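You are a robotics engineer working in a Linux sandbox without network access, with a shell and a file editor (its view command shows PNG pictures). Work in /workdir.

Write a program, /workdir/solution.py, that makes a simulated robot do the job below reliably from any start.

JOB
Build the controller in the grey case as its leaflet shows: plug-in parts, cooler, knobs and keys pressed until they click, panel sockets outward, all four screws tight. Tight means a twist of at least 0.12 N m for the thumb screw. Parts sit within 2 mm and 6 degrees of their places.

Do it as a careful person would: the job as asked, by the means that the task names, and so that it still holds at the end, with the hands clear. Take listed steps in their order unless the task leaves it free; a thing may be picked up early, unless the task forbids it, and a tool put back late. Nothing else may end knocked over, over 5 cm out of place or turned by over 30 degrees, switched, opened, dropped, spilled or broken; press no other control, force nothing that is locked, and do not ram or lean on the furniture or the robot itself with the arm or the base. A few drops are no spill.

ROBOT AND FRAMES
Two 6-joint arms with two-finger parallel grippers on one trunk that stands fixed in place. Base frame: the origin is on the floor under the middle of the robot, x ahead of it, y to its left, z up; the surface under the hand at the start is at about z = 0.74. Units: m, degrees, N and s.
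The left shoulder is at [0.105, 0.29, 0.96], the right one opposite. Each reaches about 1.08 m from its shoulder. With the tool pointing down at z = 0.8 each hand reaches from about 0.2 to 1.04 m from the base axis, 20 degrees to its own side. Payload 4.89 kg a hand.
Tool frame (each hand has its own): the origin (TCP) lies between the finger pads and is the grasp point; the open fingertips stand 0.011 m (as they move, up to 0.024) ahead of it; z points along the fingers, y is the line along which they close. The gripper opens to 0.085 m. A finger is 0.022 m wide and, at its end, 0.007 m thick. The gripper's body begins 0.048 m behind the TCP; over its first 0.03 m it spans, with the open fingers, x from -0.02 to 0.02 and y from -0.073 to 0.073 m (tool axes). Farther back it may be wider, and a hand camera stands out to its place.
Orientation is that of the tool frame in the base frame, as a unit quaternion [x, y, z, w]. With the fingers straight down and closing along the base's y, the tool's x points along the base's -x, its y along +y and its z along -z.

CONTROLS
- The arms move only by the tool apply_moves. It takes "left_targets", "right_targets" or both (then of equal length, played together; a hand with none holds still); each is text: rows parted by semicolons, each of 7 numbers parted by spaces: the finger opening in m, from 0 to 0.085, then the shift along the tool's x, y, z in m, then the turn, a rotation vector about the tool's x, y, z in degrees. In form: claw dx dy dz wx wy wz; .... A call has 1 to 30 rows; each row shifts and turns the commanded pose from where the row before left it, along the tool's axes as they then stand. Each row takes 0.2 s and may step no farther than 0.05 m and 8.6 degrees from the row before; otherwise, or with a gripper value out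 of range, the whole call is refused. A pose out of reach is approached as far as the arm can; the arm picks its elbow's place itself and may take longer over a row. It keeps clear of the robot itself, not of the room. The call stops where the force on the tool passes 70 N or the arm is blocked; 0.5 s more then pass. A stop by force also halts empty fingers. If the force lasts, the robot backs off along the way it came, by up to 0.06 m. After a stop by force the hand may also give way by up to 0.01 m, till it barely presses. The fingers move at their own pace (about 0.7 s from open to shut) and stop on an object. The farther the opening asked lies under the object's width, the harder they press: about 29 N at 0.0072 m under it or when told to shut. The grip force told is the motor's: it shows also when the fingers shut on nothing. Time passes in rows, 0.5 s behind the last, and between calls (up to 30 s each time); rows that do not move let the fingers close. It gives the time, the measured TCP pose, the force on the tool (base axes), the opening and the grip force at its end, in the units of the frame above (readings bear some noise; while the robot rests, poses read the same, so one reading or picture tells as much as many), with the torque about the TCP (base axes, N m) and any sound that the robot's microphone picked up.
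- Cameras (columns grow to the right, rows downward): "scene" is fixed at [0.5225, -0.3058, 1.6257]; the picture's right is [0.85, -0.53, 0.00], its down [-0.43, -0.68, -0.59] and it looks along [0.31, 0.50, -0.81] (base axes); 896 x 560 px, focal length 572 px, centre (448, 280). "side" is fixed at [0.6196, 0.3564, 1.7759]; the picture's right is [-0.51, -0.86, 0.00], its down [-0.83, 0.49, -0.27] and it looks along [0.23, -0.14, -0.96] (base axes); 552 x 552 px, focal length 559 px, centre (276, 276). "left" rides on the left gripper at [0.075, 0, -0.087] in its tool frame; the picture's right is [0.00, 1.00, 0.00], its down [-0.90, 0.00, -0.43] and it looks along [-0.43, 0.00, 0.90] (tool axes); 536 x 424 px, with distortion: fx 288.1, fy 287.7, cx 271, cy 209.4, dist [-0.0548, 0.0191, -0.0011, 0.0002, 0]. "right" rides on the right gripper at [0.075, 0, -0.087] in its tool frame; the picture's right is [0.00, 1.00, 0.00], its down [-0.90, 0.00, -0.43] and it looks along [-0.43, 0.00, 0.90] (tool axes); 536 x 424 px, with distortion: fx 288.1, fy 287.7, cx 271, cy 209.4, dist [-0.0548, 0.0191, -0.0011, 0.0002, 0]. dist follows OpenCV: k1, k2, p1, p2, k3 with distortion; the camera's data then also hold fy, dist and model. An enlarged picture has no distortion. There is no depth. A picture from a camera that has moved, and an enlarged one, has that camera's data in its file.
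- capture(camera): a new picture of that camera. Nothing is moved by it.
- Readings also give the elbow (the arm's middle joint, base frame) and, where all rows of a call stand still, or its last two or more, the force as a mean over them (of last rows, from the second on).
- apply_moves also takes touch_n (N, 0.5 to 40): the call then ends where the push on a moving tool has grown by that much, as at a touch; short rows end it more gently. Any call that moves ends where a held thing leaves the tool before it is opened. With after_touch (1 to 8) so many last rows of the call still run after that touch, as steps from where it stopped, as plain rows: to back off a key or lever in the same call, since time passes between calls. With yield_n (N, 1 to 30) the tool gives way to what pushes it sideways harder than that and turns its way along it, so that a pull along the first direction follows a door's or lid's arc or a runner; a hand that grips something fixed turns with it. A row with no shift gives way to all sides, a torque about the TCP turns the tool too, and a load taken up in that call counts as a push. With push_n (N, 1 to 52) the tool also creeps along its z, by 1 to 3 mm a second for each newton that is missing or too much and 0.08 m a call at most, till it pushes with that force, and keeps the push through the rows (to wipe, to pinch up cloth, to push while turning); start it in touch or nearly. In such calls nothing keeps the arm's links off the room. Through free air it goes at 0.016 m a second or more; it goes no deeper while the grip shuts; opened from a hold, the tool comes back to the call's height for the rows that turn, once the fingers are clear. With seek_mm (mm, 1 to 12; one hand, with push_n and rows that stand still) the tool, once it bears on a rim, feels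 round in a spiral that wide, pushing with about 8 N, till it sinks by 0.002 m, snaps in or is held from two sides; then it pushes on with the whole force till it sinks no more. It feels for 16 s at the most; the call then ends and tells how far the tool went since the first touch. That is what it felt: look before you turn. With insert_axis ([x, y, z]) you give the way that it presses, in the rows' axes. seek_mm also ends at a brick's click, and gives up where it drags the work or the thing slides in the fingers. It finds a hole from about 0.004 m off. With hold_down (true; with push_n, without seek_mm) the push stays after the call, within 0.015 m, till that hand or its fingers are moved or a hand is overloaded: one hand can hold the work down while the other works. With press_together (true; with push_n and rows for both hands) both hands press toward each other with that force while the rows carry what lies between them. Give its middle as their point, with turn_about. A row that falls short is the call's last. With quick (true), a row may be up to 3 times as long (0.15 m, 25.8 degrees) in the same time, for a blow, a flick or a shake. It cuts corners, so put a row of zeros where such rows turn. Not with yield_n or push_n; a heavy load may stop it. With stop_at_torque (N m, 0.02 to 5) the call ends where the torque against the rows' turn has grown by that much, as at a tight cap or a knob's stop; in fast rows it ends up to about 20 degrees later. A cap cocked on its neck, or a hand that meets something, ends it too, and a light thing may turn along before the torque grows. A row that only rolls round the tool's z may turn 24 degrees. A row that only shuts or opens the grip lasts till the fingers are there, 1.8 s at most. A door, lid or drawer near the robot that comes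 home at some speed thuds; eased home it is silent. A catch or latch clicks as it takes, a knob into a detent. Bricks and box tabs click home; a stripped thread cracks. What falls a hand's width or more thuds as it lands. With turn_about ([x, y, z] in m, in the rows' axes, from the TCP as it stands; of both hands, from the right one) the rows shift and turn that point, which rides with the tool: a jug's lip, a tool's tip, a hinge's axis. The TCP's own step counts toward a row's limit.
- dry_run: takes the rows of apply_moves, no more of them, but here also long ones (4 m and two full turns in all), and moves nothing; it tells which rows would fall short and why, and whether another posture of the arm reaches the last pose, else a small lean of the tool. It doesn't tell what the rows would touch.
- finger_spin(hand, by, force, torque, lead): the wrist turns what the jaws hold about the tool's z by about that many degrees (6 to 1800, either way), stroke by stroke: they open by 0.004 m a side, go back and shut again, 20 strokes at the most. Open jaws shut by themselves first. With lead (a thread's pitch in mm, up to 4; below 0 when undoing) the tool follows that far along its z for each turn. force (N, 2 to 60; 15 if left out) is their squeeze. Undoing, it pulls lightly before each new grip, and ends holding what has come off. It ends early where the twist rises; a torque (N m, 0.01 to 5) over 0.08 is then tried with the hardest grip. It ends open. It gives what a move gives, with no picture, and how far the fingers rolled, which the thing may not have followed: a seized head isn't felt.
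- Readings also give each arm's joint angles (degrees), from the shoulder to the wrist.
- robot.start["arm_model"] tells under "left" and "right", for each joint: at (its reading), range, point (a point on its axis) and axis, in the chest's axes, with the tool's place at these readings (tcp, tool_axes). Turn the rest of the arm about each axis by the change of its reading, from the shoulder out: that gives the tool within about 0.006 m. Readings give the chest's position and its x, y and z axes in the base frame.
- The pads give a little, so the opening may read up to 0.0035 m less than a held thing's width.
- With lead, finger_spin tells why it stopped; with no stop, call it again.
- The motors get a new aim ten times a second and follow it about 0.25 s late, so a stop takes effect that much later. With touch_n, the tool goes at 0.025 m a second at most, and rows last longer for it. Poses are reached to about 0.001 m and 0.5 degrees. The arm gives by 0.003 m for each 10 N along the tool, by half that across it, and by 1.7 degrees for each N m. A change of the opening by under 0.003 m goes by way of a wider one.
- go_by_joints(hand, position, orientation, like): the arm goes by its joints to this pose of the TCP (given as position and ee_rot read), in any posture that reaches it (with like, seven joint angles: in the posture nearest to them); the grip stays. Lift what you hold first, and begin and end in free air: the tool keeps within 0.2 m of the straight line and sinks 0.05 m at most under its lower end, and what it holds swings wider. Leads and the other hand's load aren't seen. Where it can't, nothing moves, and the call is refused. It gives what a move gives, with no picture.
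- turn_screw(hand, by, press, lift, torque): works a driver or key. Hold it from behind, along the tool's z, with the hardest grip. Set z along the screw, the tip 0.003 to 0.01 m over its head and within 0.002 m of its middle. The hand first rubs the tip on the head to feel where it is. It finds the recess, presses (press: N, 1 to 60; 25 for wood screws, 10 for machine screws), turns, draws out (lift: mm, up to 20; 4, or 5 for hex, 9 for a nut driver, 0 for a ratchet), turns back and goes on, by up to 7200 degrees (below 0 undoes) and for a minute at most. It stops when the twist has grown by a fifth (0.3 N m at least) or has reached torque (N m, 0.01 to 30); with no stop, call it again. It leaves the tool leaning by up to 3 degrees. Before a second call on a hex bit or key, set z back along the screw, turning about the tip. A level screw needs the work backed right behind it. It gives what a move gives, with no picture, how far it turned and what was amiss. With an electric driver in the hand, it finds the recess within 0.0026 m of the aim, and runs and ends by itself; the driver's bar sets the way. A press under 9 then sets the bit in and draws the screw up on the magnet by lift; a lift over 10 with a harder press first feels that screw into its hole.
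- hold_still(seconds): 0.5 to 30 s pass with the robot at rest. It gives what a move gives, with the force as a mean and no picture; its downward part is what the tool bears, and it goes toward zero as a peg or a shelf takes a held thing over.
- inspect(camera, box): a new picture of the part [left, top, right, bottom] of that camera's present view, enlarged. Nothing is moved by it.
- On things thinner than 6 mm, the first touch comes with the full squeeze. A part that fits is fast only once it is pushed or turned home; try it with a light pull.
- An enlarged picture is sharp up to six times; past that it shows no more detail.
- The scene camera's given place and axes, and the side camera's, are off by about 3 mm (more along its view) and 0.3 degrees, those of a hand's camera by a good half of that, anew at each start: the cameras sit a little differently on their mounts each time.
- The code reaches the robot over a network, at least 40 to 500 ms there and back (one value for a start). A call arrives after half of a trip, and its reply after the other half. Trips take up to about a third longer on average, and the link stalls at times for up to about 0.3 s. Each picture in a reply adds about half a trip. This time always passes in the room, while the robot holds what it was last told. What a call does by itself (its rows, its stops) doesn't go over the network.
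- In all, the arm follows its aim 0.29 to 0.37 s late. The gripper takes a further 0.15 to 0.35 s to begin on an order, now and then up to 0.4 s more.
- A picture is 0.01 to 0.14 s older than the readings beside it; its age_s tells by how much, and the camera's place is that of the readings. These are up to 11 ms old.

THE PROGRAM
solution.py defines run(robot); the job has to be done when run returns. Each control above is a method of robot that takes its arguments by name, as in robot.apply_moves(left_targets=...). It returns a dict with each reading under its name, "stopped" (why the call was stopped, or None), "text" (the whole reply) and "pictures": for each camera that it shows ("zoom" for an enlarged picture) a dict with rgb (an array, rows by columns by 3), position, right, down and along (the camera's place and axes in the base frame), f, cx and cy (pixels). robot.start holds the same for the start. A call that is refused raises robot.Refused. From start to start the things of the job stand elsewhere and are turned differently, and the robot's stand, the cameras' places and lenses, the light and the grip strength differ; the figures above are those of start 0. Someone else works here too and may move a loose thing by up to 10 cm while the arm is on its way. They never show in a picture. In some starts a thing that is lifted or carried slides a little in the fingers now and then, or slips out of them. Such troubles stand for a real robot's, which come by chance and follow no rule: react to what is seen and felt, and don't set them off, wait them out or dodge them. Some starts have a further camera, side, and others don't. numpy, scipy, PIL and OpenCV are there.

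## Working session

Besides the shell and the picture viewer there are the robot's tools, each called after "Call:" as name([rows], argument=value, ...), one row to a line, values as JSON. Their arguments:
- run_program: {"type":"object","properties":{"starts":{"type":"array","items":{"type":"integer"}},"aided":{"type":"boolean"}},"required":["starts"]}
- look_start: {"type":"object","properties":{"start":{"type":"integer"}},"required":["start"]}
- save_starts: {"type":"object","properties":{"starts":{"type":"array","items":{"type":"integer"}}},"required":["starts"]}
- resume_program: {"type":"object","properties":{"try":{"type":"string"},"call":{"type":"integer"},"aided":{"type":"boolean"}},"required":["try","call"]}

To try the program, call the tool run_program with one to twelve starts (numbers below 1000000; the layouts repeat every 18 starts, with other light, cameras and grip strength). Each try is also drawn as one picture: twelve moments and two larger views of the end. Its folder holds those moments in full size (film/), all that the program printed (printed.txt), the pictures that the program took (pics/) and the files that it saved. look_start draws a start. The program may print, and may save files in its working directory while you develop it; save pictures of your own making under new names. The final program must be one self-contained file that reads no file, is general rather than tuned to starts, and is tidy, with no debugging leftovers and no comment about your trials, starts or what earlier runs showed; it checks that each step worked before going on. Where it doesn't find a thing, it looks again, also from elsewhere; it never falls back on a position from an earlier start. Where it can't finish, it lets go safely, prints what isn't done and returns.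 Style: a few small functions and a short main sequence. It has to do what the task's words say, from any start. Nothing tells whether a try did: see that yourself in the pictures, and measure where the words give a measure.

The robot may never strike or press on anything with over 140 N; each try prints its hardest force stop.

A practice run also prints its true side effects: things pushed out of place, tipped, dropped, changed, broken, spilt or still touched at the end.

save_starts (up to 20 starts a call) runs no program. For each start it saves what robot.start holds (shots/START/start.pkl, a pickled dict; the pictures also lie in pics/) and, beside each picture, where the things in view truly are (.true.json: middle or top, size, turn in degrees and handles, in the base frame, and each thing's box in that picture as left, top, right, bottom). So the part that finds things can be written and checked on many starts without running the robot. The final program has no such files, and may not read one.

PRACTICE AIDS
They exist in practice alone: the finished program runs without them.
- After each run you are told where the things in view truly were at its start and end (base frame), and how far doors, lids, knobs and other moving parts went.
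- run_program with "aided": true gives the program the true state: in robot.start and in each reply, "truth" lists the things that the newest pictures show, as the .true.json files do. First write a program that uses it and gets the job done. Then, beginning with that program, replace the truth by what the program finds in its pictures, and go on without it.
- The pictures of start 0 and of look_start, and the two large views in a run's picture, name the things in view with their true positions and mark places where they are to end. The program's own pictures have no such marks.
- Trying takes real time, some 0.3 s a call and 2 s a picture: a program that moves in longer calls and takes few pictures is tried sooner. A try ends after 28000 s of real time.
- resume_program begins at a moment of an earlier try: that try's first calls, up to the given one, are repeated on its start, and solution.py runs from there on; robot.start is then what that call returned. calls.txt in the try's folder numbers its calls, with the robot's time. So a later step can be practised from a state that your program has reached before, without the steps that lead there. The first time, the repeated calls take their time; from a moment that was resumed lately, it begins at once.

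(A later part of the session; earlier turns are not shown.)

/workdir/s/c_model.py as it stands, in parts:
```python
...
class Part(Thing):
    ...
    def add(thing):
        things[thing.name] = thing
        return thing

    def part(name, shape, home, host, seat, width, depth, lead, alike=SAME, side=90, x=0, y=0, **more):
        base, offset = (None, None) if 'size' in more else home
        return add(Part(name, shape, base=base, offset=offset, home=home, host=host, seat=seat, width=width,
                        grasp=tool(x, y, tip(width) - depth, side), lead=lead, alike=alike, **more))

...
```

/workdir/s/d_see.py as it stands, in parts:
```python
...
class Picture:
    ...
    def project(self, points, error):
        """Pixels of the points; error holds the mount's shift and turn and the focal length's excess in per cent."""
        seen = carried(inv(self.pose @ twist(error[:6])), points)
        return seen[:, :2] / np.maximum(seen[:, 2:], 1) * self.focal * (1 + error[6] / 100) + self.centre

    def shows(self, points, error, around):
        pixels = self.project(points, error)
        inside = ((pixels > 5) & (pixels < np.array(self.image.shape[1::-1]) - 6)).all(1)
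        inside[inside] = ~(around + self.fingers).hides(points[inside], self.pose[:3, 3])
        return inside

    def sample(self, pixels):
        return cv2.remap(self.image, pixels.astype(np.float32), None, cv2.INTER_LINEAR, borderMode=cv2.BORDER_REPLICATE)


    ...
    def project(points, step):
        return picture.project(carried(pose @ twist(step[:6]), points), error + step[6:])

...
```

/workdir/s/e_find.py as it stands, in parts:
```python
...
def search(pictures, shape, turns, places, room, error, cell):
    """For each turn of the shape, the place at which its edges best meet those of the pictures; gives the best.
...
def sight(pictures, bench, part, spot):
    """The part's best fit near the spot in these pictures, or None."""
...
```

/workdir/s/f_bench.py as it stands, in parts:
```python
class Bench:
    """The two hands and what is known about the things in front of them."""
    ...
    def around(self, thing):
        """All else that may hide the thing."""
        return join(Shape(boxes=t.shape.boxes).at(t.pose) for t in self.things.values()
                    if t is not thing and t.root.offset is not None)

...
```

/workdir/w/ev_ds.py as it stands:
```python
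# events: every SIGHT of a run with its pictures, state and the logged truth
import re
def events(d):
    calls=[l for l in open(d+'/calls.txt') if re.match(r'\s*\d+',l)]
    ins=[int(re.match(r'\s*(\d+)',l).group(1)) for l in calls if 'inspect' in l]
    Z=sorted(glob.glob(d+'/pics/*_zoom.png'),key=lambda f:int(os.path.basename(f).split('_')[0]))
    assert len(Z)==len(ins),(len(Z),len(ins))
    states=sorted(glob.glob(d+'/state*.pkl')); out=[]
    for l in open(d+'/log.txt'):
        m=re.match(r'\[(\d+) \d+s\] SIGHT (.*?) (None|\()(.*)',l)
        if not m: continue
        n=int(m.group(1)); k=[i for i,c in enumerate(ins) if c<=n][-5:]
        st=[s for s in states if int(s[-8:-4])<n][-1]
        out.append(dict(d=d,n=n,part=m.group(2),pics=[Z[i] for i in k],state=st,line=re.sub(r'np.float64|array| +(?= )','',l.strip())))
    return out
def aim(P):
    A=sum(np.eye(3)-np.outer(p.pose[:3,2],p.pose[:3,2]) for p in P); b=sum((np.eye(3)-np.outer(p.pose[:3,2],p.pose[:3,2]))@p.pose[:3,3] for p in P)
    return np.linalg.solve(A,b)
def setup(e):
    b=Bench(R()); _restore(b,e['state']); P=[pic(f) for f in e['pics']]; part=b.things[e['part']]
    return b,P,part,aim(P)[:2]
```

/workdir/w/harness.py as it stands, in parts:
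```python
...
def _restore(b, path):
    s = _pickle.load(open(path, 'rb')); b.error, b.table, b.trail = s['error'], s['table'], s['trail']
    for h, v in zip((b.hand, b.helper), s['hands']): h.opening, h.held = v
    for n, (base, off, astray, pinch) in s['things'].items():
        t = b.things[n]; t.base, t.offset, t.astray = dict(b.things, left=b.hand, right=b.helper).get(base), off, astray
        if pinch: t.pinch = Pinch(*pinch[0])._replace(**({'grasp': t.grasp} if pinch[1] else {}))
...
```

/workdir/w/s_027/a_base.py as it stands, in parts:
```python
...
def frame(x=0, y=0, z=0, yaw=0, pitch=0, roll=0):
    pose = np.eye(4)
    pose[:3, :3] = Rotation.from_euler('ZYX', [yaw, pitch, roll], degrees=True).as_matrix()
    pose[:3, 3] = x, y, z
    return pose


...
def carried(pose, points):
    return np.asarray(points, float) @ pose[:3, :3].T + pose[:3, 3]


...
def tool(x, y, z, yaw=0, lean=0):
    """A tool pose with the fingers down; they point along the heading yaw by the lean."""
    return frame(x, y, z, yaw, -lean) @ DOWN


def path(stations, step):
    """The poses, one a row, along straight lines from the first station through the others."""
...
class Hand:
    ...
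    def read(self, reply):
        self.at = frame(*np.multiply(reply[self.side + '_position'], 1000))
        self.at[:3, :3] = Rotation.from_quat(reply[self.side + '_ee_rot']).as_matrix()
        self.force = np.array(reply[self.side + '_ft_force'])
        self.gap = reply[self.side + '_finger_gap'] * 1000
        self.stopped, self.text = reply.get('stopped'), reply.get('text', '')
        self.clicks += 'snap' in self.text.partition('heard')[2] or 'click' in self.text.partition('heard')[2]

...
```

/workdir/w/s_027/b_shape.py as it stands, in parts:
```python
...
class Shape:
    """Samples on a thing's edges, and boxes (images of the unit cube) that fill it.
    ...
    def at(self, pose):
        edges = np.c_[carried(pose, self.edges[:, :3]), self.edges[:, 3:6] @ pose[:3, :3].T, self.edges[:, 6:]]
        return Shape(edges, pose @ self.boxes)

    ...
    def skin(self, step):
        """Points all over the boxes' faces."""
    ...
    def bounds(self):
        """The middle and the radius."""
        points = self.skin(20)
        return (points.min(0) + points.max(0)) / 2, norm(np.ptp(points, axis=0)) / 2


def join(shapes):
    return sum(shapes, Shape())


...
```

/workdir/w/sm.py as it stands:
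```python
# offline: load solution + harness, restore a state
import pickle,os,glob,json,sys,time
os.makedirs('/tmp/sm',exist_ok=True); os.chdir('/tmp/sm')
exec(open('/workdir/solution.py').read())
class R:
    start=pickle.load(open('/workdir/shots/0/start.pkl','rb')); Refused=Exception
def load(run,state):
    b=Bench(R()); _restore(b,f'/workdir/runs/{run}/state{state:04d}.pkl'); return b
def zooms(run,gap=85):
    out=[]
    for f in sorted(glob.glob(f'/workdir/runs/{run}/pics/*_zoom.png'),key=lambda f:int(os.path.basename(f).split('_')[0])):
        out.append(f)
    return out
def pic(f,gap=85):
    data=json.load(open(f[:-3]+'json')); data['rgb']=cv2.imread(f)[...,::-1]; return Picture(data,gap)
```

```bash
cd /workdir && cat > /tmp/c.py <<'E'
exec(open('/workdir/w/sm.py').read()); exec(open('/workdir/w/ev_ds.py').read())
def note(*a): pass
# colours of the parts as they stand at home, in the overview pictures / close pictures of many starts
import collections
for d in sorted(glob.glob('/workdir/runs/02[78]*')+glob.glob('/workdir/runs/021*')):
    calls=[l for l in open(d+'/calls.txt') if re.match(r'\s*\d+',l)]
    ins=[int(re.match(r'\s*(\d+)',l).group(1)) for l in calls if 'inspect' in l]
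    Z=sorted(glob.glob(d+'/pics/*_zoom.png'),key=lambda f:int(os.path.basename(f).split('_')[0]))
    if len(Z)!=len(ins): print(d,'skip',len(Z),len(ins)); continue
    L=open(d+'/log.txt').read().split('\n'); out=[]
    for name in ('blue card','red card','blue panel','black panel','red key','green key'):
        m=[l for l in L if l.endswith('== place '+name)]
        if not m: continue
        n=int(m[0][1:].split()[0]); k=[i for i,c in enumerate(ins) if c<=n][-1]
        b=Bench(R()); _restore(b,d+f'/state{n:04d}.pkl'); part=b.things[name]; p=pic(Z[k],part.width)
        pts=carried(p.tool@part.offset,part.shape.skin(3)); pts=pts[p.shows(pts,b.error,b.things['panel pad'].shape.at(b.things['panel pad'].pose) if 0 else Shape())]
        if not len(pts): continue
        c=p.sample(p.project(pts,b.error)[None])[0]+1
        out.append(f"{name[:6]} {np.median(c[:,0]/c[:,1]):.2f} {np.median(c[:,2]/c[:,1]):.2f} {np.median(c[:,1]):3.0f}")
    p=pic(Z[0]); c=p.image.reshape(-1,3)+1; mat=c[(c[:,2]>1.1*c[:,0])]
    print(d[-11:],f'mat {np.median(mat[:,0]/mat[:,1]):.2f} {np.median(mat[:,2]/mat[:,1]):.2f} {np.median(mat[:,1]):3.0f} |',' | '.join(out),flush=True)
E
python3 /tmp/c.py
```

```text
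021_start36 mat 0.79 1.15 130 | Traceback (most recent call last):
  File "/tmp/c.py", line 15, in <module>
    b=Bench(R()); _restore(b,d+f'/state{n:04d}.pkl'); part=b.things[name]; p=pic(Z[k],part.width)
                  ~~~~~~~~^^^^^^^^^^^^^^^^^^^^^^^^^^
  File "<string>", line 1605, in _restore
KeyError: 'trail'
```

```bash
cd /workdir && sed -i "s#+glob.glob('/workdir/runs/021\*')##" /tmp/c.py && python3 /tmp/c.py
```

```text
027_start52 mat 0.75 1.25 123 | blue c 1.29 1.55  26 | red ca 2.94 1.11  16 | blue p 0.82 1.50  59 | black  1.04 1.05  66 | red ke 2.35 1.03  19 | green  0.72 0.73  39
027_start53 mat 0.71 1.19 110 | blue c 1.26 1.54  31 | red ca 2.89 1.05  22 | blue p 0.90 1.33  65 | black  1.01 0.99  51 | red ke 2.21 0.98  16 | green  0.67 0.68  35
027_start54 mat 0.75 1.22 135 | blue c 1.30 1.57  29 | red ca 2.56 1.11  25 | blue p 0.90 1.43  67 | black  1.10 1.05  52 | red ke 3.36 1.03  17 | green  0.57 0.58  34
027_start55 mat 0.72 1.25  99 | blue c 1.24 1.55  31 | red ca 2.52 1.13  17 | blue p 0.91 1.41  62 | black  1.00 1.05  52 | red ke 2.85 1.08  16 | green  0.57 0.62  35
027_start56 mat 0.79 1.13 159 | blue c 1.03 1.39  56 | red ca 3.19 0.95  31 | blue p 0.92 1.31  89 | black  1.12 0.96  66 | red ke 2.21 0.96  40 | green  0.69 0.63  67
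027_start57 mat 0.77 1.16 164 | blue c 1.12 1.64  43 | red ca 3.05 1.03  31 | blue p 0.91 1.34  85 | black  1.08 0.99  70 | red ke 3.04 0.96  22 | green  0.59 0.55  37
027_start58 mat 0.75 1.15 135 | blue c 1.31 1.49  26 | red ca 2.76 1.01  19 | blue p 0.95 1.34  64 | black  1.08 0.98  48 | red ke 2.14 0.96  22 | green  0.71 0.69  42
027_start59 mat 0.75 1.19 115 | blue c 1.13 1.77  30 | red ca 3.48 1.04  13 | blue p 0.95 1.38  55 | black  1.13 1.00  44 | red ke 2.35 1.00  19 | green  0.70 0.67  33
027_start60 mat 0.77 1.13 105 | blue c 1.05 1.51  29 | red ca 2.90 0.97  19 | blue p 0.97 1.24  61 | black  1.11 0.93  46 | red ke 3.43 0.90  16 | green  0.56 0.49  30
027_start61 mat 0.76 1.15 137 | blue c 1.06 1.65  37 | red ca 2.86 0.94  25 | blue p 0.92 1.33  75 | black  1.08 0.97  64 | red ke 2.10 0.96  27 | green  0.56 0.52  35
027_start62 mat 0.78 1.19 142 | blue c 1.27 1.53  34 | red ca 2.81 1.05  26 | blue p 0.91 1.41  67 | black  1.11 1.02  58 | red ke 1.91 1.01  44 | green  0.81 0.80  61
027_start63 mat 0.77 1.22 124 | blue c 1.22 1.53  29 | red ca 2.27 1.09  24 | blue p 0.96 1.41  62 | black  1.08 1.01  53 | red ke 1.71 1.01  40 | green  0.81 0.80  49
028_start64 mat 0.78 1.17 125 | blue c 1.26 1.52  38 | red ca 3.65 0.96  22 | blue p 0.88 1.37  81 | black  1.08 0.98  66 | red ke 2.87 0.95  17
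028_start65 mat 0.77 1.20 116 | blue c 1.13 1.45  31 | red ca 3.01 1.08  21 | blue p 0.86 1.46  63 | black  1.12 1.01  48 | red ke 3.82 0.98  12
028_start66 mat 0.77 1.19 135 | blue c 1.08 1.50  40 | red ca 3.00 1.03  23 | blue p 0.96 1.33  73 | black  1.10 1.01  56
028_start67 mat 0.79 1.14 135 | blue c 1.39 1.41  41 | red ca 2.46 1.03  26 | blue p 0.96 1.28  78 | black  1.14 0.95  55
028_start68 mat 0.78 1.17 127 | blue c 1.14 1.51  31 | red ca 3.60 0.99  14 | blue p 0.97 1.36  61 | black  1.09 0.98  46
028_start69 mat 0.76 1.22 164 | blue c 1.27 1.56  46 | red ca 2.52 1.11  27 | blue p 0.90 1.40  96 | black  1.07 1.05  66 | green  0.57 0.60  46
028_start70 mat 0.73 1.23 136 | blue c 1.09 1.65  37 | red ca 2.62 1.10  25 | blue p 0.90 1.44  82 | black  1.03 1.05  67
028_start71 mat 0.75 1.19 124 | blue c 1.29 1.46  36 | red ca 2.72 1.07  24 | blue p 0.94 1.43  65 | black  1.04 1.00  60 | red ke 2.10 1.01  23
```

```bash
cd /workdir && cat > /tmp/c2.py <<'E'
exec(open('/workdir/w/sm.py').read()); exec(open('/workdir/w/ev_ds.py').read())
def note(*a): pass
import traceback
out=[]
for d in sorted(glob.glob('/workdir/runs/02[1-8]*')):
    try: E=events(d)
    except Exception as e: continue
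    for e in E:
        if not any(k in e['part'] for k in ('panel','card','key')): continue
        out.append(e); print(d[-11:],e['line'][:120])
pickle.dump(out,open('/tmp/ev_col.pkl','wb'))
E
python3 /tmp/c2.py | cut -c1-130 | grep -v "None None" | wc -l;  python3 /tmp/c2.py | cut -c1-130 | grep -v "None None" | grep -v "_start67\|_start70\|key"
```

```text
141
025_start37 [499 854s] SIGHT blue panel (0.71, 276, ([621.59, 81.08, 765.15]), 136) ('controller case', (59.4), 0)
025_start38 [291 506s] SIGHT red card (0.79, 556, ([839.99, 339.98, 743.74]), 88) ('input card', (1.4), 90)
025_start38 [322 566s] SIGHT red card (0.79, 598, ([840.28, 272.87, 743.99]), 91) ('input card', (0.3), 90)
025_start38 [359 630s] SIGHT red card (0.84, 596, ([841.41, 273.38, 743.78]), 90) ('input card', (0.8), 90)
025_start38 [387 684s] SIGHT red card (0.82, 596, ([840.4 , 273.27, 743.92]), 90) ('input card', (0.8), 90)
025_start38 [414 739s] SIGHT red card (0.83, 602, ([840.65, 273.04, 743.77]), 90) ('input card', (0.7), 90)
025_start38 [439 797s] SIGHT red card (0.83, 596, ([840.04, 273.28, 743.82]), 90) ('input card', (1.3), 90)
025_start38 [466 860s] SIGHT red card (0.82, 596, ([839.82, 273.23, 743.89]), 90) ('input card', (1.1), 90)
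025_start38 [493 927s] SIGHT red card (0.85, 590, ([840.72, 272.57, 743.65]), 90) ('input card', (0.9), 90)
025_start38 [524 995s] SIGHT red card (0.88, 596, ([839.79, 273.05, 743.9 ]), 90) ('input card', (0.8), 90)
025_start38 [559 1072s] SIGHT red card (0.86, 590, ([840.56, 272.56, 743.79]), 91) ('input card', (1.6), 90)
025_start38 [588 1151s] SIGHT red card (0.85, 596, ([840.24, 272.76, 743.96]), 90) ('input card', (1.3), 90)
025_start38 [625 1213s] SIGHT red card (0.8, 591, ([839.57, 273.08, 743.86]), 90) ('input card', (0.6), 90)
025_start38 [652 1267s] SIGHT red card (0.84, 591, ([840.4 , 273.21, 744.02]), 90) ('input card', (0.9), 90)
025_start38 [1074 1949s] SIGHT blue panel (0.53, 310, ([627.68, 53.62, 767.21]), 62) ('controller case', (53.3), 0)
025_start38 [1091 1999s] SIGHT blue panel (0.84, 258, ([907.14, 162.59, 748.17]), 99) ('thumb screw', (90.0), 0)
025_start38 [1105 2054s] SIGHT blue panel (0.53, 331, ([851.74, 78.64, 749.77]), 88) ('input panel', (89.5), 90)
025_start38 [1122 2102s] SIGHT blue panel (0.83, 229, ([907.37, 150.54, 748.75]), 89) ('thumb screw', (97.7), 0)
025_start39 [479 825s] SIGHT blue panel (0.52, 1031, ([608.38, 90.18, 784.34]), 170) ('main board', (72.2), 0)
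025_start39 [496 886s] SIGHT blue panel (0.55, 438, ([906.41, 159.94, 755.96]), 108) ('thumb screw', (89.0), 0)
025_start39 [507 932s] SIGHT blue panel (0.57, 628, ([751.94, 101.44, 763.21]), 171) ('output panel', (6.7), 1)
025_start39 [521 996s] SIGHT blue panel (0.81, 403, ([784.08, 130.55, 747.38]), 96) ('input panel', (3.8), 90)
025_start39 [535 1063s] SIGHT blue panel (0.85, 392, ([783.74, 249.65, 743.8 ]), 89) ('input panel', (1.4), 90)
025_start39 [561 1136s] SIGHT blue panel (0.83, 1268, ([750.66, 73.89, 956.21]), 1) ('input panel', (1.2), 1)
026_start37 [113 207s] SIGHT red card (0.88, 587, ([853.21, 290.35, 743.86]), 89) ('input card', (1.0), 90)
026_start37 [167 348s] SIGHT red card (0.88, 565, ([670.92, 138.92, 760.55]), 91) ('input card', (1.2), 91)
026_start37 [197 430s] SIGHT red card (0.85, 573, ([706.94, 27.31, 961.51]), 1) ('input card', (0.9), 1)
026_start37 [427 943s] SIGHT black panel (0.87, 808, ([755.66, 201.81, 767.69]), 1) ('output panel', (1.4), 0)
026_start37 [513 1105s] SIGHT blue panel (0.78, 369, ([782.59, 182.45, 745.93]), 86) ('input panel', (2.1), 90)
026_start37 [535 1200s] SIGHT blue panel (0.78, 426, ([783.72, 64.41, 744.83]), 85) ('input panel', (1.1), 90)
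026_start37 [573 1320s] SIGHT blue panel (0.8, 1250, ([749.12, 72.65, 960.9 ]), 179) ('input panel', (0.9), 180)
026_start37 [585 1350s] SIGHT blue panel (0.85, 1321, ([752.25, 68.5 , 962.32]), 12) ('input panel', (1.0), 12)
026_start38 [109 187s] SIGHT red card (0.84, 626, ([826.85, 242.95, 743.8 ]), 90) ('input card', (2.1), 90)
026_start38 [140 264s] SIGHT red card (0.83, 568, ([705.65, 29.05, 956.31]), 0) ('input card', (0.7), 0)
026_start38 [291 491s] SIGHT blue panel (0.57, 300, ([633.96, 187.43, 760.59]), 58) ('controller case', (48.2), 0)
026_start38 [302 536s] SIGHT blue panel (0.7, 330, ([906.33, 146.77, 749.12]), 89) ('thumb screw', (97.5), 0)
026_start38 [334 662s] SIGHT blue panel (0.95, 180, ([909.42, 146.7 , 749.35]), 90) ('thumb screw', (99.9), 0)
026_start38 [366 792s] SIGHT blue panel (0.92, 183, ([909.46, 146.76, 749.62]), 90) ('thumb screw', (99.8), 0)
026_start38 [398 919s] SIGHT blue panel (0.68, 346, ([906.45, 170.09, 750.02]), 85) ('thumb screw', (83.8), 0)
026_start38 [419 1002s] SIGHT blue panel (0.56, 333, ([852.13, 242.36, 749.9 ]), 88) ('thumb screw', (18.9), 0)
026_start38 [430 1054s] SIGHT blue panel (0.7, 339, ([906.27, 146.74, 749.21]), 89) ('thumb screw', (97.5), 0)
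026_start38 [462 1178s] SIGHT blue panel (0.45, 423, ([902.64, 170.04, 752.79]), 95) ('thumb screw', (80.5), 0)
026_start38 [473 1222s] SIGHT blue panel (0.84, 403, ([741.13, 179.43, 789.66]), 91) ('input panel', (1.3), 90)
026_start38 [500 1315s] SIGHT blue panel (0.78, 1088, ([756.67, 67.09, 956.73]), 179) ('input panel', (1.3), 179)
026_start38 [512 1343s] SIGHT blue panel (0.81, 1062, ([752.65, 71.24, 961.8 ]), 12) ('input panel', (1.0), 12)
026_start39 [127 250s] SIGHT red card (0.86, 607, ([746.25, 220.28, 754.22]), 89) ('input card', (0.8), 90)
026_start39 [155 320s] SIGHT red card (0.84, 574, ([705.31, 26.57, 957.84]), 0) ('input card', (1.2), 0)
026_start39 [321 605s] SIGHT black panel (0.84, 808, ([756.12, 219.4 , 767.92]), 1) ('output panel', (1.1), 0)
026_start39 [387 738s] SIGHT blue panel (0.72, 373, ([781.13, 179.46, 744.55]), 95) ('input panel', (0.8), 90)
026_start39 [408 817s] SIGHT blue panel (0.92, 362, ([778.51, 160.42, 744.8 ]), 91) ('input panel', (1.1), 90)
026_start40 [124 211s] SIGHT red card (0.87, 626, ([845.02, 280.21, 744.16]), 92) ('input card', (1.0), 90)
026_start40 [156 289s] SIGHT red card (0.78, 573, ([708.81, 24.94, 953.73]), 1) ('input card', (0.3), 1)
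026_start40 [377 658s] SIGHT blue panel (0.94, 324, ([777.59, 171.28, 743.86]), 91) ('input panel', (0.5), 90)
026_start40 [399 748s] SIGHT blue panel (0.89, 376, ([772.67, 289.14, 744.48]), 106) ('input panel', (0.6), 75)
026_start40 [420 831s] SIGHT blue panel (0.87, 392, ([782.41, 302.93, 743.36]), 90) ('input panel', (0.9), 90)
026_start40 [449 923s] SIGHT blue panel (0.8, 1258, ([749.79, 73.7 , 956.19]), 0) ('input panel', (1.4), 0)
028_start64 [667 1311s] SIGHT black panel (0.51, 428, ([885.87, 189.58, 764.53]), 5) ('input panel', (29.6), 2)
028_start64 [678 1348s] SIGHT black panel (0.44, 638, ([887.95, 182.8 , 771.48]), 2) ('input panel', (24.3), 2)
028_start64 [689 1388s] SIGHT black panel (0.86, 468, ([960.74, 159.55, 745.74]), 111) ('output panel', (0.9), 111)
028_start65 [395 800s] SIGHT black panel (0.93, 350, ([777.65, 197.92, 744.75]), 90) ('output panel', (1.4), 90)
028_start65 [423 891s] SIGHT black panel (0.88, 381, ([778. , 197.65, 744.22]), 91) ('output panel', (1.4), 90)
028_start65 [453 973s] SIGHT black panel (0.96, 353, ([766.74, 197.73, 744.13]), 90) ('output panel', (1.5), 90)
028_start65 [474 1050s] SIGHT black panel (0.91, 410, ([801.04, 177.71, 743.93]), 90) ('output panel', (1.7), 90)
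028_start65 [504 1145s] SIGHT black panel (0.75, 846, ([753.19, 68.49, 961.65]), 180) ('output panel', (2.0), 180)
028_start65 [516 1177s] SIGHT black panel (0.83, 828, ([749.42, 72.1 , 959.69]), 11) ('output panel', (1.2), 12)
028_start65 [592 1315s] SIGHT black panel (0.91, 392, ([773.8 , 198.74, 744.16]), 90) ('output panel', (1.5), 90)
028_start65 [621 1405s] SIGHT black panel (0.77, 846, ([752.39, 69.15, 960.18]), 180) ('output panel', (1.5), 180)
028_start65 [633 1438s] SIGHT black panel (0.79, 822, ([748.65, 72.69, 957.61]), 13) ('output panel', (1.6), 13)
028_start66 [474 886s] SIGHT blue panel (0.91, 1015, ([884.91, 154.56, 763.49]), 3) ('input panel', (1.5), 2)
028_start66 [506 962s] SIGHT blue panel (0.48, 1201, ([634.39, 174.05, 767.74]), 101) ('controller case', (49.0), 0)
028_start66 [517 1005s] SIGHT blue panel (0.49, 482, ([892.8 , 156.05, 750.49]), 22) ('thumb screw', (78.4), 0)
028_start66 [528 1044s] SIGHT blue panel (0.91, 399, ([725.5 , 162.39, 788.17]), 91) ('input panel', (0.8), 90)
028_start66 [558 1128s] SIGHT blue panel (0.8, 1096, ([753.13, 70.49, 963.43]), 180) ('input panel', (0.7), 180)
028_start66 [570 1158s] SIGHT blue panel (0.83, 1070, ([749.87, 73.69, 958.65]), 12) ('input panel', (0.5), 12)
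028_start68 [657 1308s] SIGHT blue panel (0.4, 268, ([625.33, 187.18, 757.76]), 133) ('controller case', (60.0), 0)
028_start68 [690 1434s] SIGHT blue panel (0.76, 1395, ([694.05, 191.7 , 793.41]), 159) ('input panel', (3.6), 20)
028_start68 [722 1536s] SIGHT blue panel (0.81, 1104, ([753.94, 70.78, 966.04]), 178) ('input panel', (1.2), 179)
028_start68 [734 1568s] SIGHT blue panel (0.87, 1062, ([751.61, 73.29, 954.56]), 12) ('input panel', (0.9), 12)
028_start69 [288 484s] SIGHT blue card (0.89, 615, ([847.65, 239.47, 744.22]), 90) ('radio card', (1.7), 90)
028_start69 [318 558s] SIGHT blue card (0.84, 573, ([708.08, 26.8 , 958.17]), 0) ('radio card', (1.1), 0)
028_start71 [517 911s] SIGHT black panel (0.87, 405, ([783.74, 169.86, 743.79]), 90) ('output panel', (1.2), 90)
028_start71 [545 995s] SIGHT black panel (0.87, 404, ([783.68, 169.95, 743.5 ]), 90) ('output panel', (1.4), 90)
028_start71 [566 1065s] SIGHT black panel (0.9, 435, ([794.23, 185.53, 743.6 ]), 90) ('output panel', (1.5), 90)
028_start71 [595 1147s] SIGHT black panel (0.81, 864, ([755.04, 66.54, 952.54]), 1) ('output panel', (1.6), 1)
```

```bash
cd /workdir && cat > /tmp/c3.py <<'E'
exec(open('/workdir/w/sm.py').read()); exec(open('/workdir/w/ev_ds.py').read())
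def note(*a): pass
E=pickle.load(open('/tmp/ev_col.pkl','rb')); k=int(sys.argv[1])
res={}
for e in E[k::2]:
    if 'panel' not in e['part']: continue
    try: b,P,part,spot=setup(e)
    except Exception as x: continue
    if part.base is b.helper or aim(P)[2]>900: continue
    part.base,part.offset=None,frame(0,0,0)
    t0=time.time(); f=sight(P,b,part,spot)
    s=''
    if f:
        pts=carried(f.pose,part.shape.skin(3)); ar=b.around(part)
        c=np.concatenate([p.sample(p.project(q,b.error)[None])[0] for p in P for q in [pts[p.shows(pts,b.error,ar)]] if len(q)])+1
        s=f"r/g {np.percentile(c[:,0]/c[:,1],(25,50,75))} b/g {np.percentile(c[:,2]/c[:,1],(25,50,75))} g {np.percentile(c[:,1],(25,50,75)).round()}"
    res[e['d'],e['n']]=f and tuple(f)
    print(e['d'][-11:],e['n'],e['part'][:5],e['line'].split("('")[-1][:24],'=>',f and (round(float(f.share),2),carried(f.pose,part.shape.bounds()[0]).round()),s,f'{time.time()-t0:.0f}s',flush=True)
pickle.dump(res,open(f'/tmp/c3_{k}.pkl','wb'))
E
(python3 /tmp/c3.py 0 > /tmp/c3_0.txt & python3 /tmp/c3.py 1 > /tmp/c3_1.txt; wait); sort /tmp/c3_?.txt | sed 's/array//g' | cut -c1-190
```

```text
Still running in the background as job /tmp/bash_jobs.1000/51e4e5b1961d (pid 7876).
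```

```bash
sleep 300; sort /tmp/c3_?.txt | sed 's/array//g' | cut -c1-190
```

```text
025_start37 499 blue  controller case', (59.4) => (0.43, ([631.,  81., 760.])) r/g [0.74 0.93 0.99] b/g [0.84 1.02 1.05] g [ 58.  86. 123.] 27s
025_start38 1074 blue  controller case', (53.3) => (0.46, ([621.,  76., 772.])) r/g [0.92 1.   1.01] b/g [0.96 0.99 1.  ] g [ 74.  97. 117.] 26s
025_start38 1091 blue  thumb screw', (90.0), 0) => (0.41, ([892., 163., 751.])) r/g [1.48 1.48 1.49] b/g [1.08 1.09 1.09] g [ 88. 104. 108.] 23s
025_start38 1105 blue  input panel', (89.5), 90 => (0.79, ([779., 129., 744.])) r/g [0.66 0.74 0.83] b/g [1.36 1.53 1.63] g [51. 60. 78.] 23s
025_start38 1122 blue  thumb screw', (97.7), 0) => (0.5, ([905., 161., 756.])) r/g [1.48 1.48 1.49] b/g [1.08 1.09 1.09] g [104. 110. 113.] 24s
025_start39 479 blue  main board', (72.2), 0) => (0.71, ([620., 102., 768.])) r/g [0.79 0.98 1.  ] b/g [0.9  0.99 1.01] g [ 76. 109. 143.] 25s
025_start39 496 blue  thumb screw', (89.0), 0) => None  26s
025_start39 507 blue  output panel', (6.7), 1) => (0.85, ([784., 131., 744.])) r/g [0.73 0.79 0.84] b/g [1.39 1.46 1.55] g [78. 86. 92.] 29s
025_start39 521 blue  input panel', (3.8), 90) => (0.85, ([783., 131., 744.])) r/g [0.73 0.79 0.85] b/g [1.38 1.45 1.56] g [77. 83. 93.] 29s
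025_start39 535 blue  input panel', (1.4), 90) => (0.85, ([784., 250., 744.])) r/g [0.71 0.77 0.82] b/g [1.4  1.49 1.58] g [ 79.  89. 100.] 26s
026_start37 427 black output panel', (1.4), 0) => (0.87, ([756., 202., 768.])) r/g [0.71 0.88 0.97] b/g [0.84 1.05 1.13] g [35. 65. 82.] 22s
026_start37 513 blue  input panel', (2.1), 90) => (0.87, ([782., 183., 743.])) r/g [0.72 0.78 0.81] b/g [1.49 1.55 1.63] g [70. 76. 91.] 25s
026_start37 535 blue  input panel', (1.1), 90) => (0.85, ([784.,  64., 744.])) r/g [0.72 0.76 0.81] b/g [1.48 1.54 1.64] g [80. 86. 97.] 21s
026_start38 291 blue  controller case', (48.2) => None  20s
026_start38 302 blue  thumb screw', (97.5), 0) => None  20s
026_start38 323 blue  [323 614s] SIGHT blue pa => None  20s
026_start38 334 blue  thumb screw', (99.9), 0) => (0.43, ([892., 160., 750.])) r/g [1.48 1.49 1.5 ] b/g [1.08 1.09 1.09] g [ 86. 100. 104.] 21s
026_start38 355 blue  [355 745s] SIGHT blue pa => None  23s
026_start38 366 blue  thumb screw', (99.8), 0) => (0.42, ([892., 160., 751.])) r/g [1.47 1.48 1.49] b/g [1.08 1.09 1.09] g [ 95. 105. 114.] 21s
026_start38 387 blue  [387 872s] SIGHT blue pa => None  21s
026_start38 398 blue  thumb screw', (83.8), 0) => (0.45, ([907., 167., 759.])) r/g [1.48 1.48 1.49] b/g [1.08 1.09 1.09] g [100. 103. 112.] 23s
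026_start38 419 blue  thumb screw', (18.9), 0) => None  21s
026_start38 430 blue  thumb screw', (97.5), 0) => None  21s
026_start38 451 blue  [451 1136s] SIGHT blue p => None  22s
026_start38 462 blue  thumb screw', (80.5), 0) => (0.46, ([907., 166., 759.])) r/g [1.48 1.48 1.49] b/g [1.08 1.09 1.09] g [105. 111. 115.] 23s
026_start38 473 blue  input panel', (1.3), 90) => (0.85, ([741., 179., 790.])) r/g [0.64 0.72 0.79] b/g [1.41 1.55 1.64] g [60. 67. 78.] 23s
026_start39 321 black output panel', (1.1), 0) => (0.88, ([756., 219., 768.])) r/g [0.7  0.87 0.98] b/g [0.79 0.99 1.09] g [37. 68. 85.] 23s
026_start39 387 blue  input panel', (0.8), 90) => (0.85, ([780., 180., 745.])) r/g [0.73 0.78 0.83] b/g [1.39 1.46 1.56] g [75. 84. 93.] 24s
026_start39 408 blue  input panel', (1.1), 90) => (0.93, ([779., 160., 745.])) r/g [0.73 0.78 0.83] b/g [1.39 1.46 1.55] g [72. 84. 94.] 23s
026_start40 377 blue  input panel', (0.5), 90) => (0.94, ([778., 171., 744.])) r/g [0.67 0.77 0.83] b/g [1.36 1.44 1.58] g [64. 73. 84.] 22s
026_start40 399 blue  input panel', (0.6), 75) => (0.88, ([773., 289., 744.])) r/g [0.64 0.74 0.8 ] b/g [1.4  1.48 1.63] g [64. 75. 84.] 23s
026_start40 420 blue  input panel', (0.9), 90) => (0.91, ([782., 303., 743.])) r/g [0.62 0.71 0.82] b/g [1.37 1.52 1.65] g [63. 73. 86.] 23s
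028_start64 667 black input panel', (29.6), 2) => (0.48, ([885., 138., 769.])) r/g [0.93 1.1  1.36] b/g [1.12 1.2  1.39] g [ 66.  85. 107.] 19s
028_start64 678 black input panel', (24.3), 2) => (0.43, ([886., 187., 762.])) r/g [0.85 1.06 1.41] b/g [1.11 1.17 1.35] g [ 64.  85. 120.] 19s
028_start64 689 black output panel', (0.9), 11 => (0.51, ([920., 158., 751.])) r/g [1.48 1.48 1.5 ] b/g [1.06 1.07 1.07] g [100. 127. 133.] 19s
028_start65 395 black output panel', (1.4), 90 => (0.92, ([778., 198., 745.])) r/g [1.01 1.03 1.05] b/g [0.99 1.01 1.03] g [44. 55. 62.] 23s
028_start65 423 black output panel', (1.4), 90 => (0.87, ([778., 198., 744.])) r/g [1.01 1.02 1.05] b/g [0.98 1.01 1.04] g [43. 56. 66.] 20s
028_start65 453 black output panel', (1.5), 90 => (0.96, ([767., 198., 744.])) r/g [1.01 1.03 1.05] b/g [0.98 1.   1.03] g [39. 50. 62.] 21s
028_start65 474 black output panel', (1.7), 90 => (0.91, ([801., 178., 744.])) r/g [1.   1.02 1.05] b/g [0.98 1.01 1.05] g [44. 53. 65.] 22s
028_start65 592 black output panel', (1.5), 90 => (0.91, ([774., 199., 744.])) r/g [1.   1.02 1.04] b/g [0.99 1.01 1.05] g [46. 57. 65.] 20s
028_start66 474 blue  input panel', (1.5), 2) => (0.91, ([885., 155., 763.])) r/g [0.97 1.05 1.18] b/g [1.25 1.38 1.55] g [61. 78. 98.] 20s
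028_start66 506 blue  controller case', (49.0) => (0.44, ([622., 164., 795.])) r/g [0.85 1.01 1.03] b/g [0.97 1.   1.04] g [ 90. 133. 176.] 27s
028_start66 517 blue  thumb screw', (78.4), 0) => (0.49, ([893., 156., 750.])) r/g [1.45 1.46 1.47] b/g [1.08 1.09 1.09] g [113. 139. 146.] 21s
028_start66 528 blue  input panel', (0.8), 90) => (0.91, ([726., 162., 788.])) r/g [0.72 0.77 0.84] b/g [1.4  1.5  1.59] g [ 85.  92. 100.] 23s
028_start67 577 blue  main board', (35.1), 0) => (0.57, ([647., 196., 783.])) r/g [0.73 0.97 1.04] b/g [0.73 0.94 0.99] g [42. 63. 89.] 22s
028_start67 588 blue  main board', (36.4), 0) => (0.58, ([647., 195., 783.])) r/g [0.75 0.97 1.04] b/g [0.75 0.95 1.  ] g [ 43.  65. 100.] 23s
028_start67 599 blue  thumb screw', (77.5), 0) => None  19s
028_start67 610 blue  main board', (36.2), 0) => (0.58, ([646., 195., 785.])) r/g [0.77 0.97 1.04] b/g [0.8  0.96 1.01] g [ 45.  67. 101.] 22s
028_start67 621 blue  main board', (29.3), 0) => (0.57, ([646., 195., 785.])) r/g [0.79 0.99 1.04] b/g [0.81 0.95 1.  ] g [ 45.  71. 111.] 21s
028_start67 632 blue  [632 1322s] SIGHT blue p => None  21s
028_start67 662 blue  main board', (35.8), 0) => (0.59, ([648., 191., 781.])) r/g [0.73 0.98 1.04] b/g [0.72 0.95 0.99] g [40. 60. 94.] 21s
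028_start67 673 blue  thumb screw', (77.7), 0) => (0.43, ([891., 161., 750.])) r/g [1.52 1.52 1.54] b/g [1.05 1.05 1.05] g [117. 134. 138.] 20s
028_start67 684 blue  main board', (36.6), 0) => (0.46, ([636., 203., 765.])) r/g [0.72 0.96 1.04] b/g [0.75 0.94 0.97] g [ 52.  76. 116.] 21s
028_start67 695 blue  main board', (35.4), 0) => (0.59, ([648., 198., 782.])) r/g [0.74 0.98 1.04] b/g [0.74 0.95 0.99] g [ 45.  66. 100.] 21s
028_start67 706 blue  [706 1585s] SIGHT blue p => None  19s
028_start67 733 blue  main board', (31.0), 0) => (0.6, ([652., 192., 781.])) r/g [0.71 0.98 1.05] b/g [0.67 0.92 0.98] g [43. 62. 93.] 21s
028_start67 744 blue  thumb screw', (77.6), 0) => (0.42, ([891., 161., 751.])) r/g [1.52 1.53 1.54] b/g [1.05 1.05 1.05] g [114. 127. 133.] 26s
028_start67 755 blue  main board', (32.4), 0) => (0.44, ([634., 203., 760.])) r/g [0.81 1.   1.05] b/g [0.82 0.95 0.97] g [ 65. 104. 141.] 20s
028_start67 766 blue  main board', (31.7), 0) => (0.63, ([652., 191., 783.])) r/g [0.74 0.97 1.04] b/g [0.71 0.94 0.99] g [43. 64. 98.] 27s
028_start67 794 blue  main board', (28.9), 0) => (0.62, ([661., 197., 780.])) r/g [0.71 0.97 1.04] b/g [0.68 0.93 1.  ] g [43. 63. 92.] 24s
028_start67 805 blue  input panel', (1.0), 90) => (0.88, ([701., 192., 784.])) r/g [0.75 0.81 0.87] b/g [1.35 1.43 1.53] g [ 81.  88. 100.] 21s
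028_start68 657 blue  controller case', (60.0) => None  30s
028_start68 668 blue  [668 1351s] SIGHT blue p => (0.42, ([845., 159., 782.])) r/g [1.1  1.51 1.54] b/g [0.99 1.06 1.06] g [ 72.  91. 113.] 22s
028_start68 679 blue  [679 1392s] SIGHT blue p => None  21s
028_start68 690 blue  input panel', (3.6), 20) => (0.78, ([694., 192., 794.])) r/g [0.75 0.86 1.01] b/g [1.   1.31 1.44] g [38. 56. 76.] 21s
028_start70 520 blue  controller case', (52.7) => (0.59, ([632., 203., 760.])) r/g [0.65 0.88 0.95] b/g [0.81 1.01 1.06] g [ 65.  98. 143.] 22s
028_start70 531 blue  thumb screw', (76.6), 0) => (0.49, ([891., 159., 750.])) r/g [1.38 1.38 1.39] b/g [1.13 1.13 1.14] g [120. 147. 152.] 22s
028_start70 542 blue  output panel', (22.9), 0 => (0.59, ([737., 206., 781.])) r/g [0.68 0.85 0.93] b/g [0.85 1.06 1.14] g [35. 55. 76.] 21s
028_start70 553 blue  input card', (31.2), 0) => (0.53, ([732., 202., 790.])) r/g [0.73 0.88 0.95] b/g [0.93 1.06 1.16] g [40. 60. 90.] 22s
028_start70 564 blue  [564 1271s] SIGHT blue p => (0.62, ([778., 153., 741.])) r/g [0.71 0.74 0.83] b/g [1.25 1.41 1.58] g [ 70.  85. 111.] 22s
028_start70 575 blue  [575 1315s] SIGHT blue p => None  19s
028_start70 586 blue  [586 1359s] SIGHT blue p => None  17s
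028_start70 597 blue  thumb screw', (177.4), 0 => None  19s
028_start70 608 blue  thumb screw', (175.3), 0 => None  16s
028_start71 517 black output panel', (1.2), 90 => (0.87, ([784., 170., 744.])) r/g [0.99 1.01 1.02] b/g [0.98 1.   1.02] g [55. 63. 71.] 18s
028_start71 545 black output panel', (1.4), 90 => (0.87, ([784., 170., 743.])) r/g [0.99 1.   1.02] b/g [0.98 1.   1.03] g [56. 67. 76.] 15s
028_start71 566 black output panel', (1.5), 90 => (0.9, ([794., 186., 744.])) r/g [0.99 1.   1.02] b/g [0.98 1.   1.03] g [53. 64. 76.] 19s
```

```bash
cd /workdir && cat > /tmp/c4.py <<'E'
exec(open('/workdir/w/sm.py').read()); exec(open('/workdir/w/ev_ds.py').read())
def note(*a): pass
import collections
k=int(sys.argv[1]); n=collections.Counter(); todo=[]
for d in sorted(glob.glob('/workdir/runs/02[678]*'),reverse=True):
    try: E=events(d)
    except Exception as e: continue
    seen=set()
    for e in E:
        m=re.search(r'SIGHT [a-z 0-9]+\(\(?([0-9.]+)',e['line'])
        kind=re.sub(r' \d|left |right ','',e['part'])
        if 'panel' in kind or not m or float(m.group(1))<0.75 or n[kind]>=5 or (kind in seen and n[kind]>=2): continue
        n[kind]+=1; seen.add(kind); todo.append(e)
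res={}
for e in todo[k::2]:
    try: b,P,part,spot=setup(e)
    except Exception as x: continue
    if part.base is b.helper or aim(P)[2]>900: continue
    part.base,part.offset=None,frame(0,0,0)
    t0=time.time(); f=sight(P,b,part,spot)
    s=''
    if f:
        pts=carried(f.pose,part.shape.skin(2)); ar=b.around(part)
        c=np.concatenate([p.sample(p.project(q,b.error)[None])[0] for p in P for q in [pts[p.shows(pts,b.error,ar)]] if len(q)])+1
        s=f"r/g {np.percentile(c[:,0]/c[:,1],(25,50,75))} b/g {np.percentile(c[:,2]/c[:,1],(25,50,75))} g {np.percentile(c[:,1],(25,50,75)).round()}"
        res[e['d'],e['n']]=(e,tuple(f),c)
    print(f"{e['part']:12}",e['d'][-11:],e['n'],f and round(float(f.share),2),s,f'{time.time()-t0:.0f}s',flush=True)
pickle.dump(res,open(f'/tmp/c4_{k}.pkl','wb'))
E
(python3 /tmp/c4.py 0 > /tmp/c4_0.txt & python3 /tmp/c4.py 1 > /tmp/c4_1.txt; wait); sort /tmp/c4_?.txt | sed 's/array//g' | cut -c1-190
```

```text
battery      028_start67 126 0.91 r/g [1.22 1.25 1.27] b/g [0.27 0.38 0.52] g [ 90. 158. 172.] 8s
battery      028_start68 101 0.86 r/g [1.2  1.23 1.24] b/g [0.25 0.33 0.44] g [ 68. 125. 141.] 9s
battery      028_start68 128 0.89 r/g [1.2  1.23 1.24] b/g [0.24 0.31 0.42] g [ 71. 130. 144.] 9s
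blue card    028_start69 288 0.89 r/g [0.71 0.96 1.01] b/g [1.   1.16 1.54] g [ 94. 133. 201.] 7s
board        028_start66 85 0.92 r/g [0.61 0.9  1.01] b/g [0.69 0.89 0.96] g [54. 72. 96.] 15s
cooler       026_start37 262 0.81 r/g [1.02 1.18 1.26] b/g [0.36 0.45 0.65] g [ 54.  74. 101.] 13s
cooler       026_start39 224 0.91 r/g [1.12 1.23 1.3 ] b/g [0.31 0.4  0.52] g [43. 60. 88.] 11s
cooler       026_start40 226 0.9 r/g [1.08 1.21 1.27] b/g [0.31 0.39 0.57] g [41. 57. 78.] 10s
cooler       028_start68 527 0.86 r/g [1.43 1.62 1.89] b/g [0.27 0.38 0.5 ] g [31. 46. 70.] 11s
cooler       028_start69 444 0.9 r/g [1.06 1.16 1.24] b/g [0.38 0.46 0.65] g [ 56.  76. 109.] 10s
cover        028_start69 629 0.97 r/g [1.01 1.03 1.03] b/g [0.95 0.95 0.96] g [162. 216. 234.] 15s
fan          027_start60 330 0.89 r/g [0.85 0.95 1.03] b/g [0.94 1.   1.09] g [23. 34. 50.] 8s
fan          028_start64 438 0.79 r/g [0.95 1.01 1.04] b/g [0.93 0.96 0.99] g [29. 44. 65.] 9s
fan          028_start66 328 0.92 r/g [0.87 0.99 1.04] b/g [1.01 1.07 1.16] g [29. 47. 61.] 8s
fan          028_start68 437 0.84 r/g [0.86 0.99 1.05] b/g [0.97 1.03 1.13] g [23. 38. 49.] 8s
green key    026_start37 693 0.93 r/g [0.33 0.37 0.47] b/g [0.53 0.6  0.68] g [ 87. 117. 137.] 5s
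green key    026_start39 495 0.84 r/g [0.4  0.53 0.63] b/g [0.5  0.55 0.61] g [ 88. 135. 146.] 6s
green key    026_start40 624 0.48 r/g [0.36 0.5  0.76] b/g [0.52 0.7  1.18] g [ 76. 103. 129.] 6s
green key    027_start61 737 0.89 r/g [0.43 0.53 0.61] b/g [0.5  0.54 0.59] g [ 91. 136. 146.] 6s
green key    028_start69 700 0.89 r/g [0.42 0.54 0.67] b/g [0.55 0.61 0.69] g [132. 175. 181.] 8s
left knob    028_start67 1152 0.93 r/g [1.07 1.09 1.11] b/g [0.89 0.93 0.95] g [ 43.  71. 213.] 7s
left knob    028_start68 1114 0.88 r/g [0.98 1.04 1.06] b/g [0.95 0.98 1.04] g [29. 36. 43.] 7s
power brick  028_start70 152 0.77 r/g [0.8  0.95 0.98] b/g [1.04 1.07 1.21] g [34. 53. 63.] 8s
power brick  028_start70 192 0.88 r/g [0.8  0.96 0.98] b/g [1.04 1.07 1.21] g [46. 61. 73.] 8s
red card     026_start37 113 0.88 r/g [1.13 1.4  2.09] b/g [0.91 1.01 1.05] g [43. 63. 96.] 9s
red card     026_start38 109 0.83 r/g [1.18 1.51 2.45] b/g [0.83 0.94 1.  ] g [35. 51. 74.] 8s
red card     026_start39 127 0.87 r/g [1.2  1.58 2.62] b/g [0.81 0.97 1.  ] g [43. 55. 79.] 8s
red card     026_start40 124 0.87 r/g [1.13 1.41 2.48] b/g [0.8  0.94 0.98] g [36. 53. 78.] 7s
red key      026_start38 1070 0.92 r/g [2.43 3.09 3.8 ] b/g [0.96 1.02 1.17] g [20. 28. 36.] 5s
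red key      028_start64 968 0.88 r/g [2.74 3.4  3.74] b/g [0.9  0.93 0.98] g [44. 54. 62.] 6s
red key      028_start65 1148 0.91 r/g [2.21 3.14 4.64] b/g [0.85 0.88 0.9 ] g [31. 37. 63.] 8s
red key      028_start71 894 0.93 r/g [2.16 2.66 3.52] b/g [0.87 0.9  0.93] g [34. 52. 71.] 7s
red key      028_start71 925 0.94 r/g [2.12 2.7  3.69] b/g [0.87 0.9  0.93] g [30. 47. 73.] 8s
relay        028_start64 195 0.88 r/g [1.33 1.76 1.94] b/g [0.5  0.61 0.92] g [ 58.  89. 109.] 7s
relay        028_start65 165 0.82 r/g [1.7  1.95 2.04] b/g [0.38 0.46 0.59] g [48. 60. 92.] 9s
relay        028_start71 173 0.82 r/g [1.4  1.81 1.88] b/g [0.47 0.55 0.76] g [ 37.  65. 105.] 9s
relay        028_start71 208 0.91 r/g [1.36 1.76 1.87] b/g [0.5  0.62 0.92] g [ 59.  85. 106.] 8s
right knob   028_start70 1028 0.92 r/g [0.83 0.95 0.98] b/g [1.04 1.07 1.19] g [40. 51. 60.] 5s
right knob   028_start70 989 0.94 r/g [0.81 0.95 0.97] b/g [1.04 1.08 1.22] g [29. 54. 68.] 6s
screw 1      028_start67 981 0.8 r/g [0.97 1.03 1.06] b/g [0.96 0.98 1.04] g [ 89. 118. 158.] 5s
screw 1      028_start68 864 0.74 r/g [0.95 1.02 1.07] b/g [0.98 1.   1.08] g [ 62.  86. 119.] 6s
screw 2      028_start71 756 0.78 r/g [1.   1.01 1.02] b/g [0.96 0.98 0.99] g [102. 125. 162.] 7s
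screw 2      028_start71 834 0.79 r/g [1.   1.01 1.02] b/g [0.96 0.98 0.99] g [115. 151. 204.] 7s
screw 3      028_start70 685 0.76 r/g [0.86 0.95 0.97] b/g [1.04 1.08 1.2 ] g [ 87. 120. 167.] 6s
```

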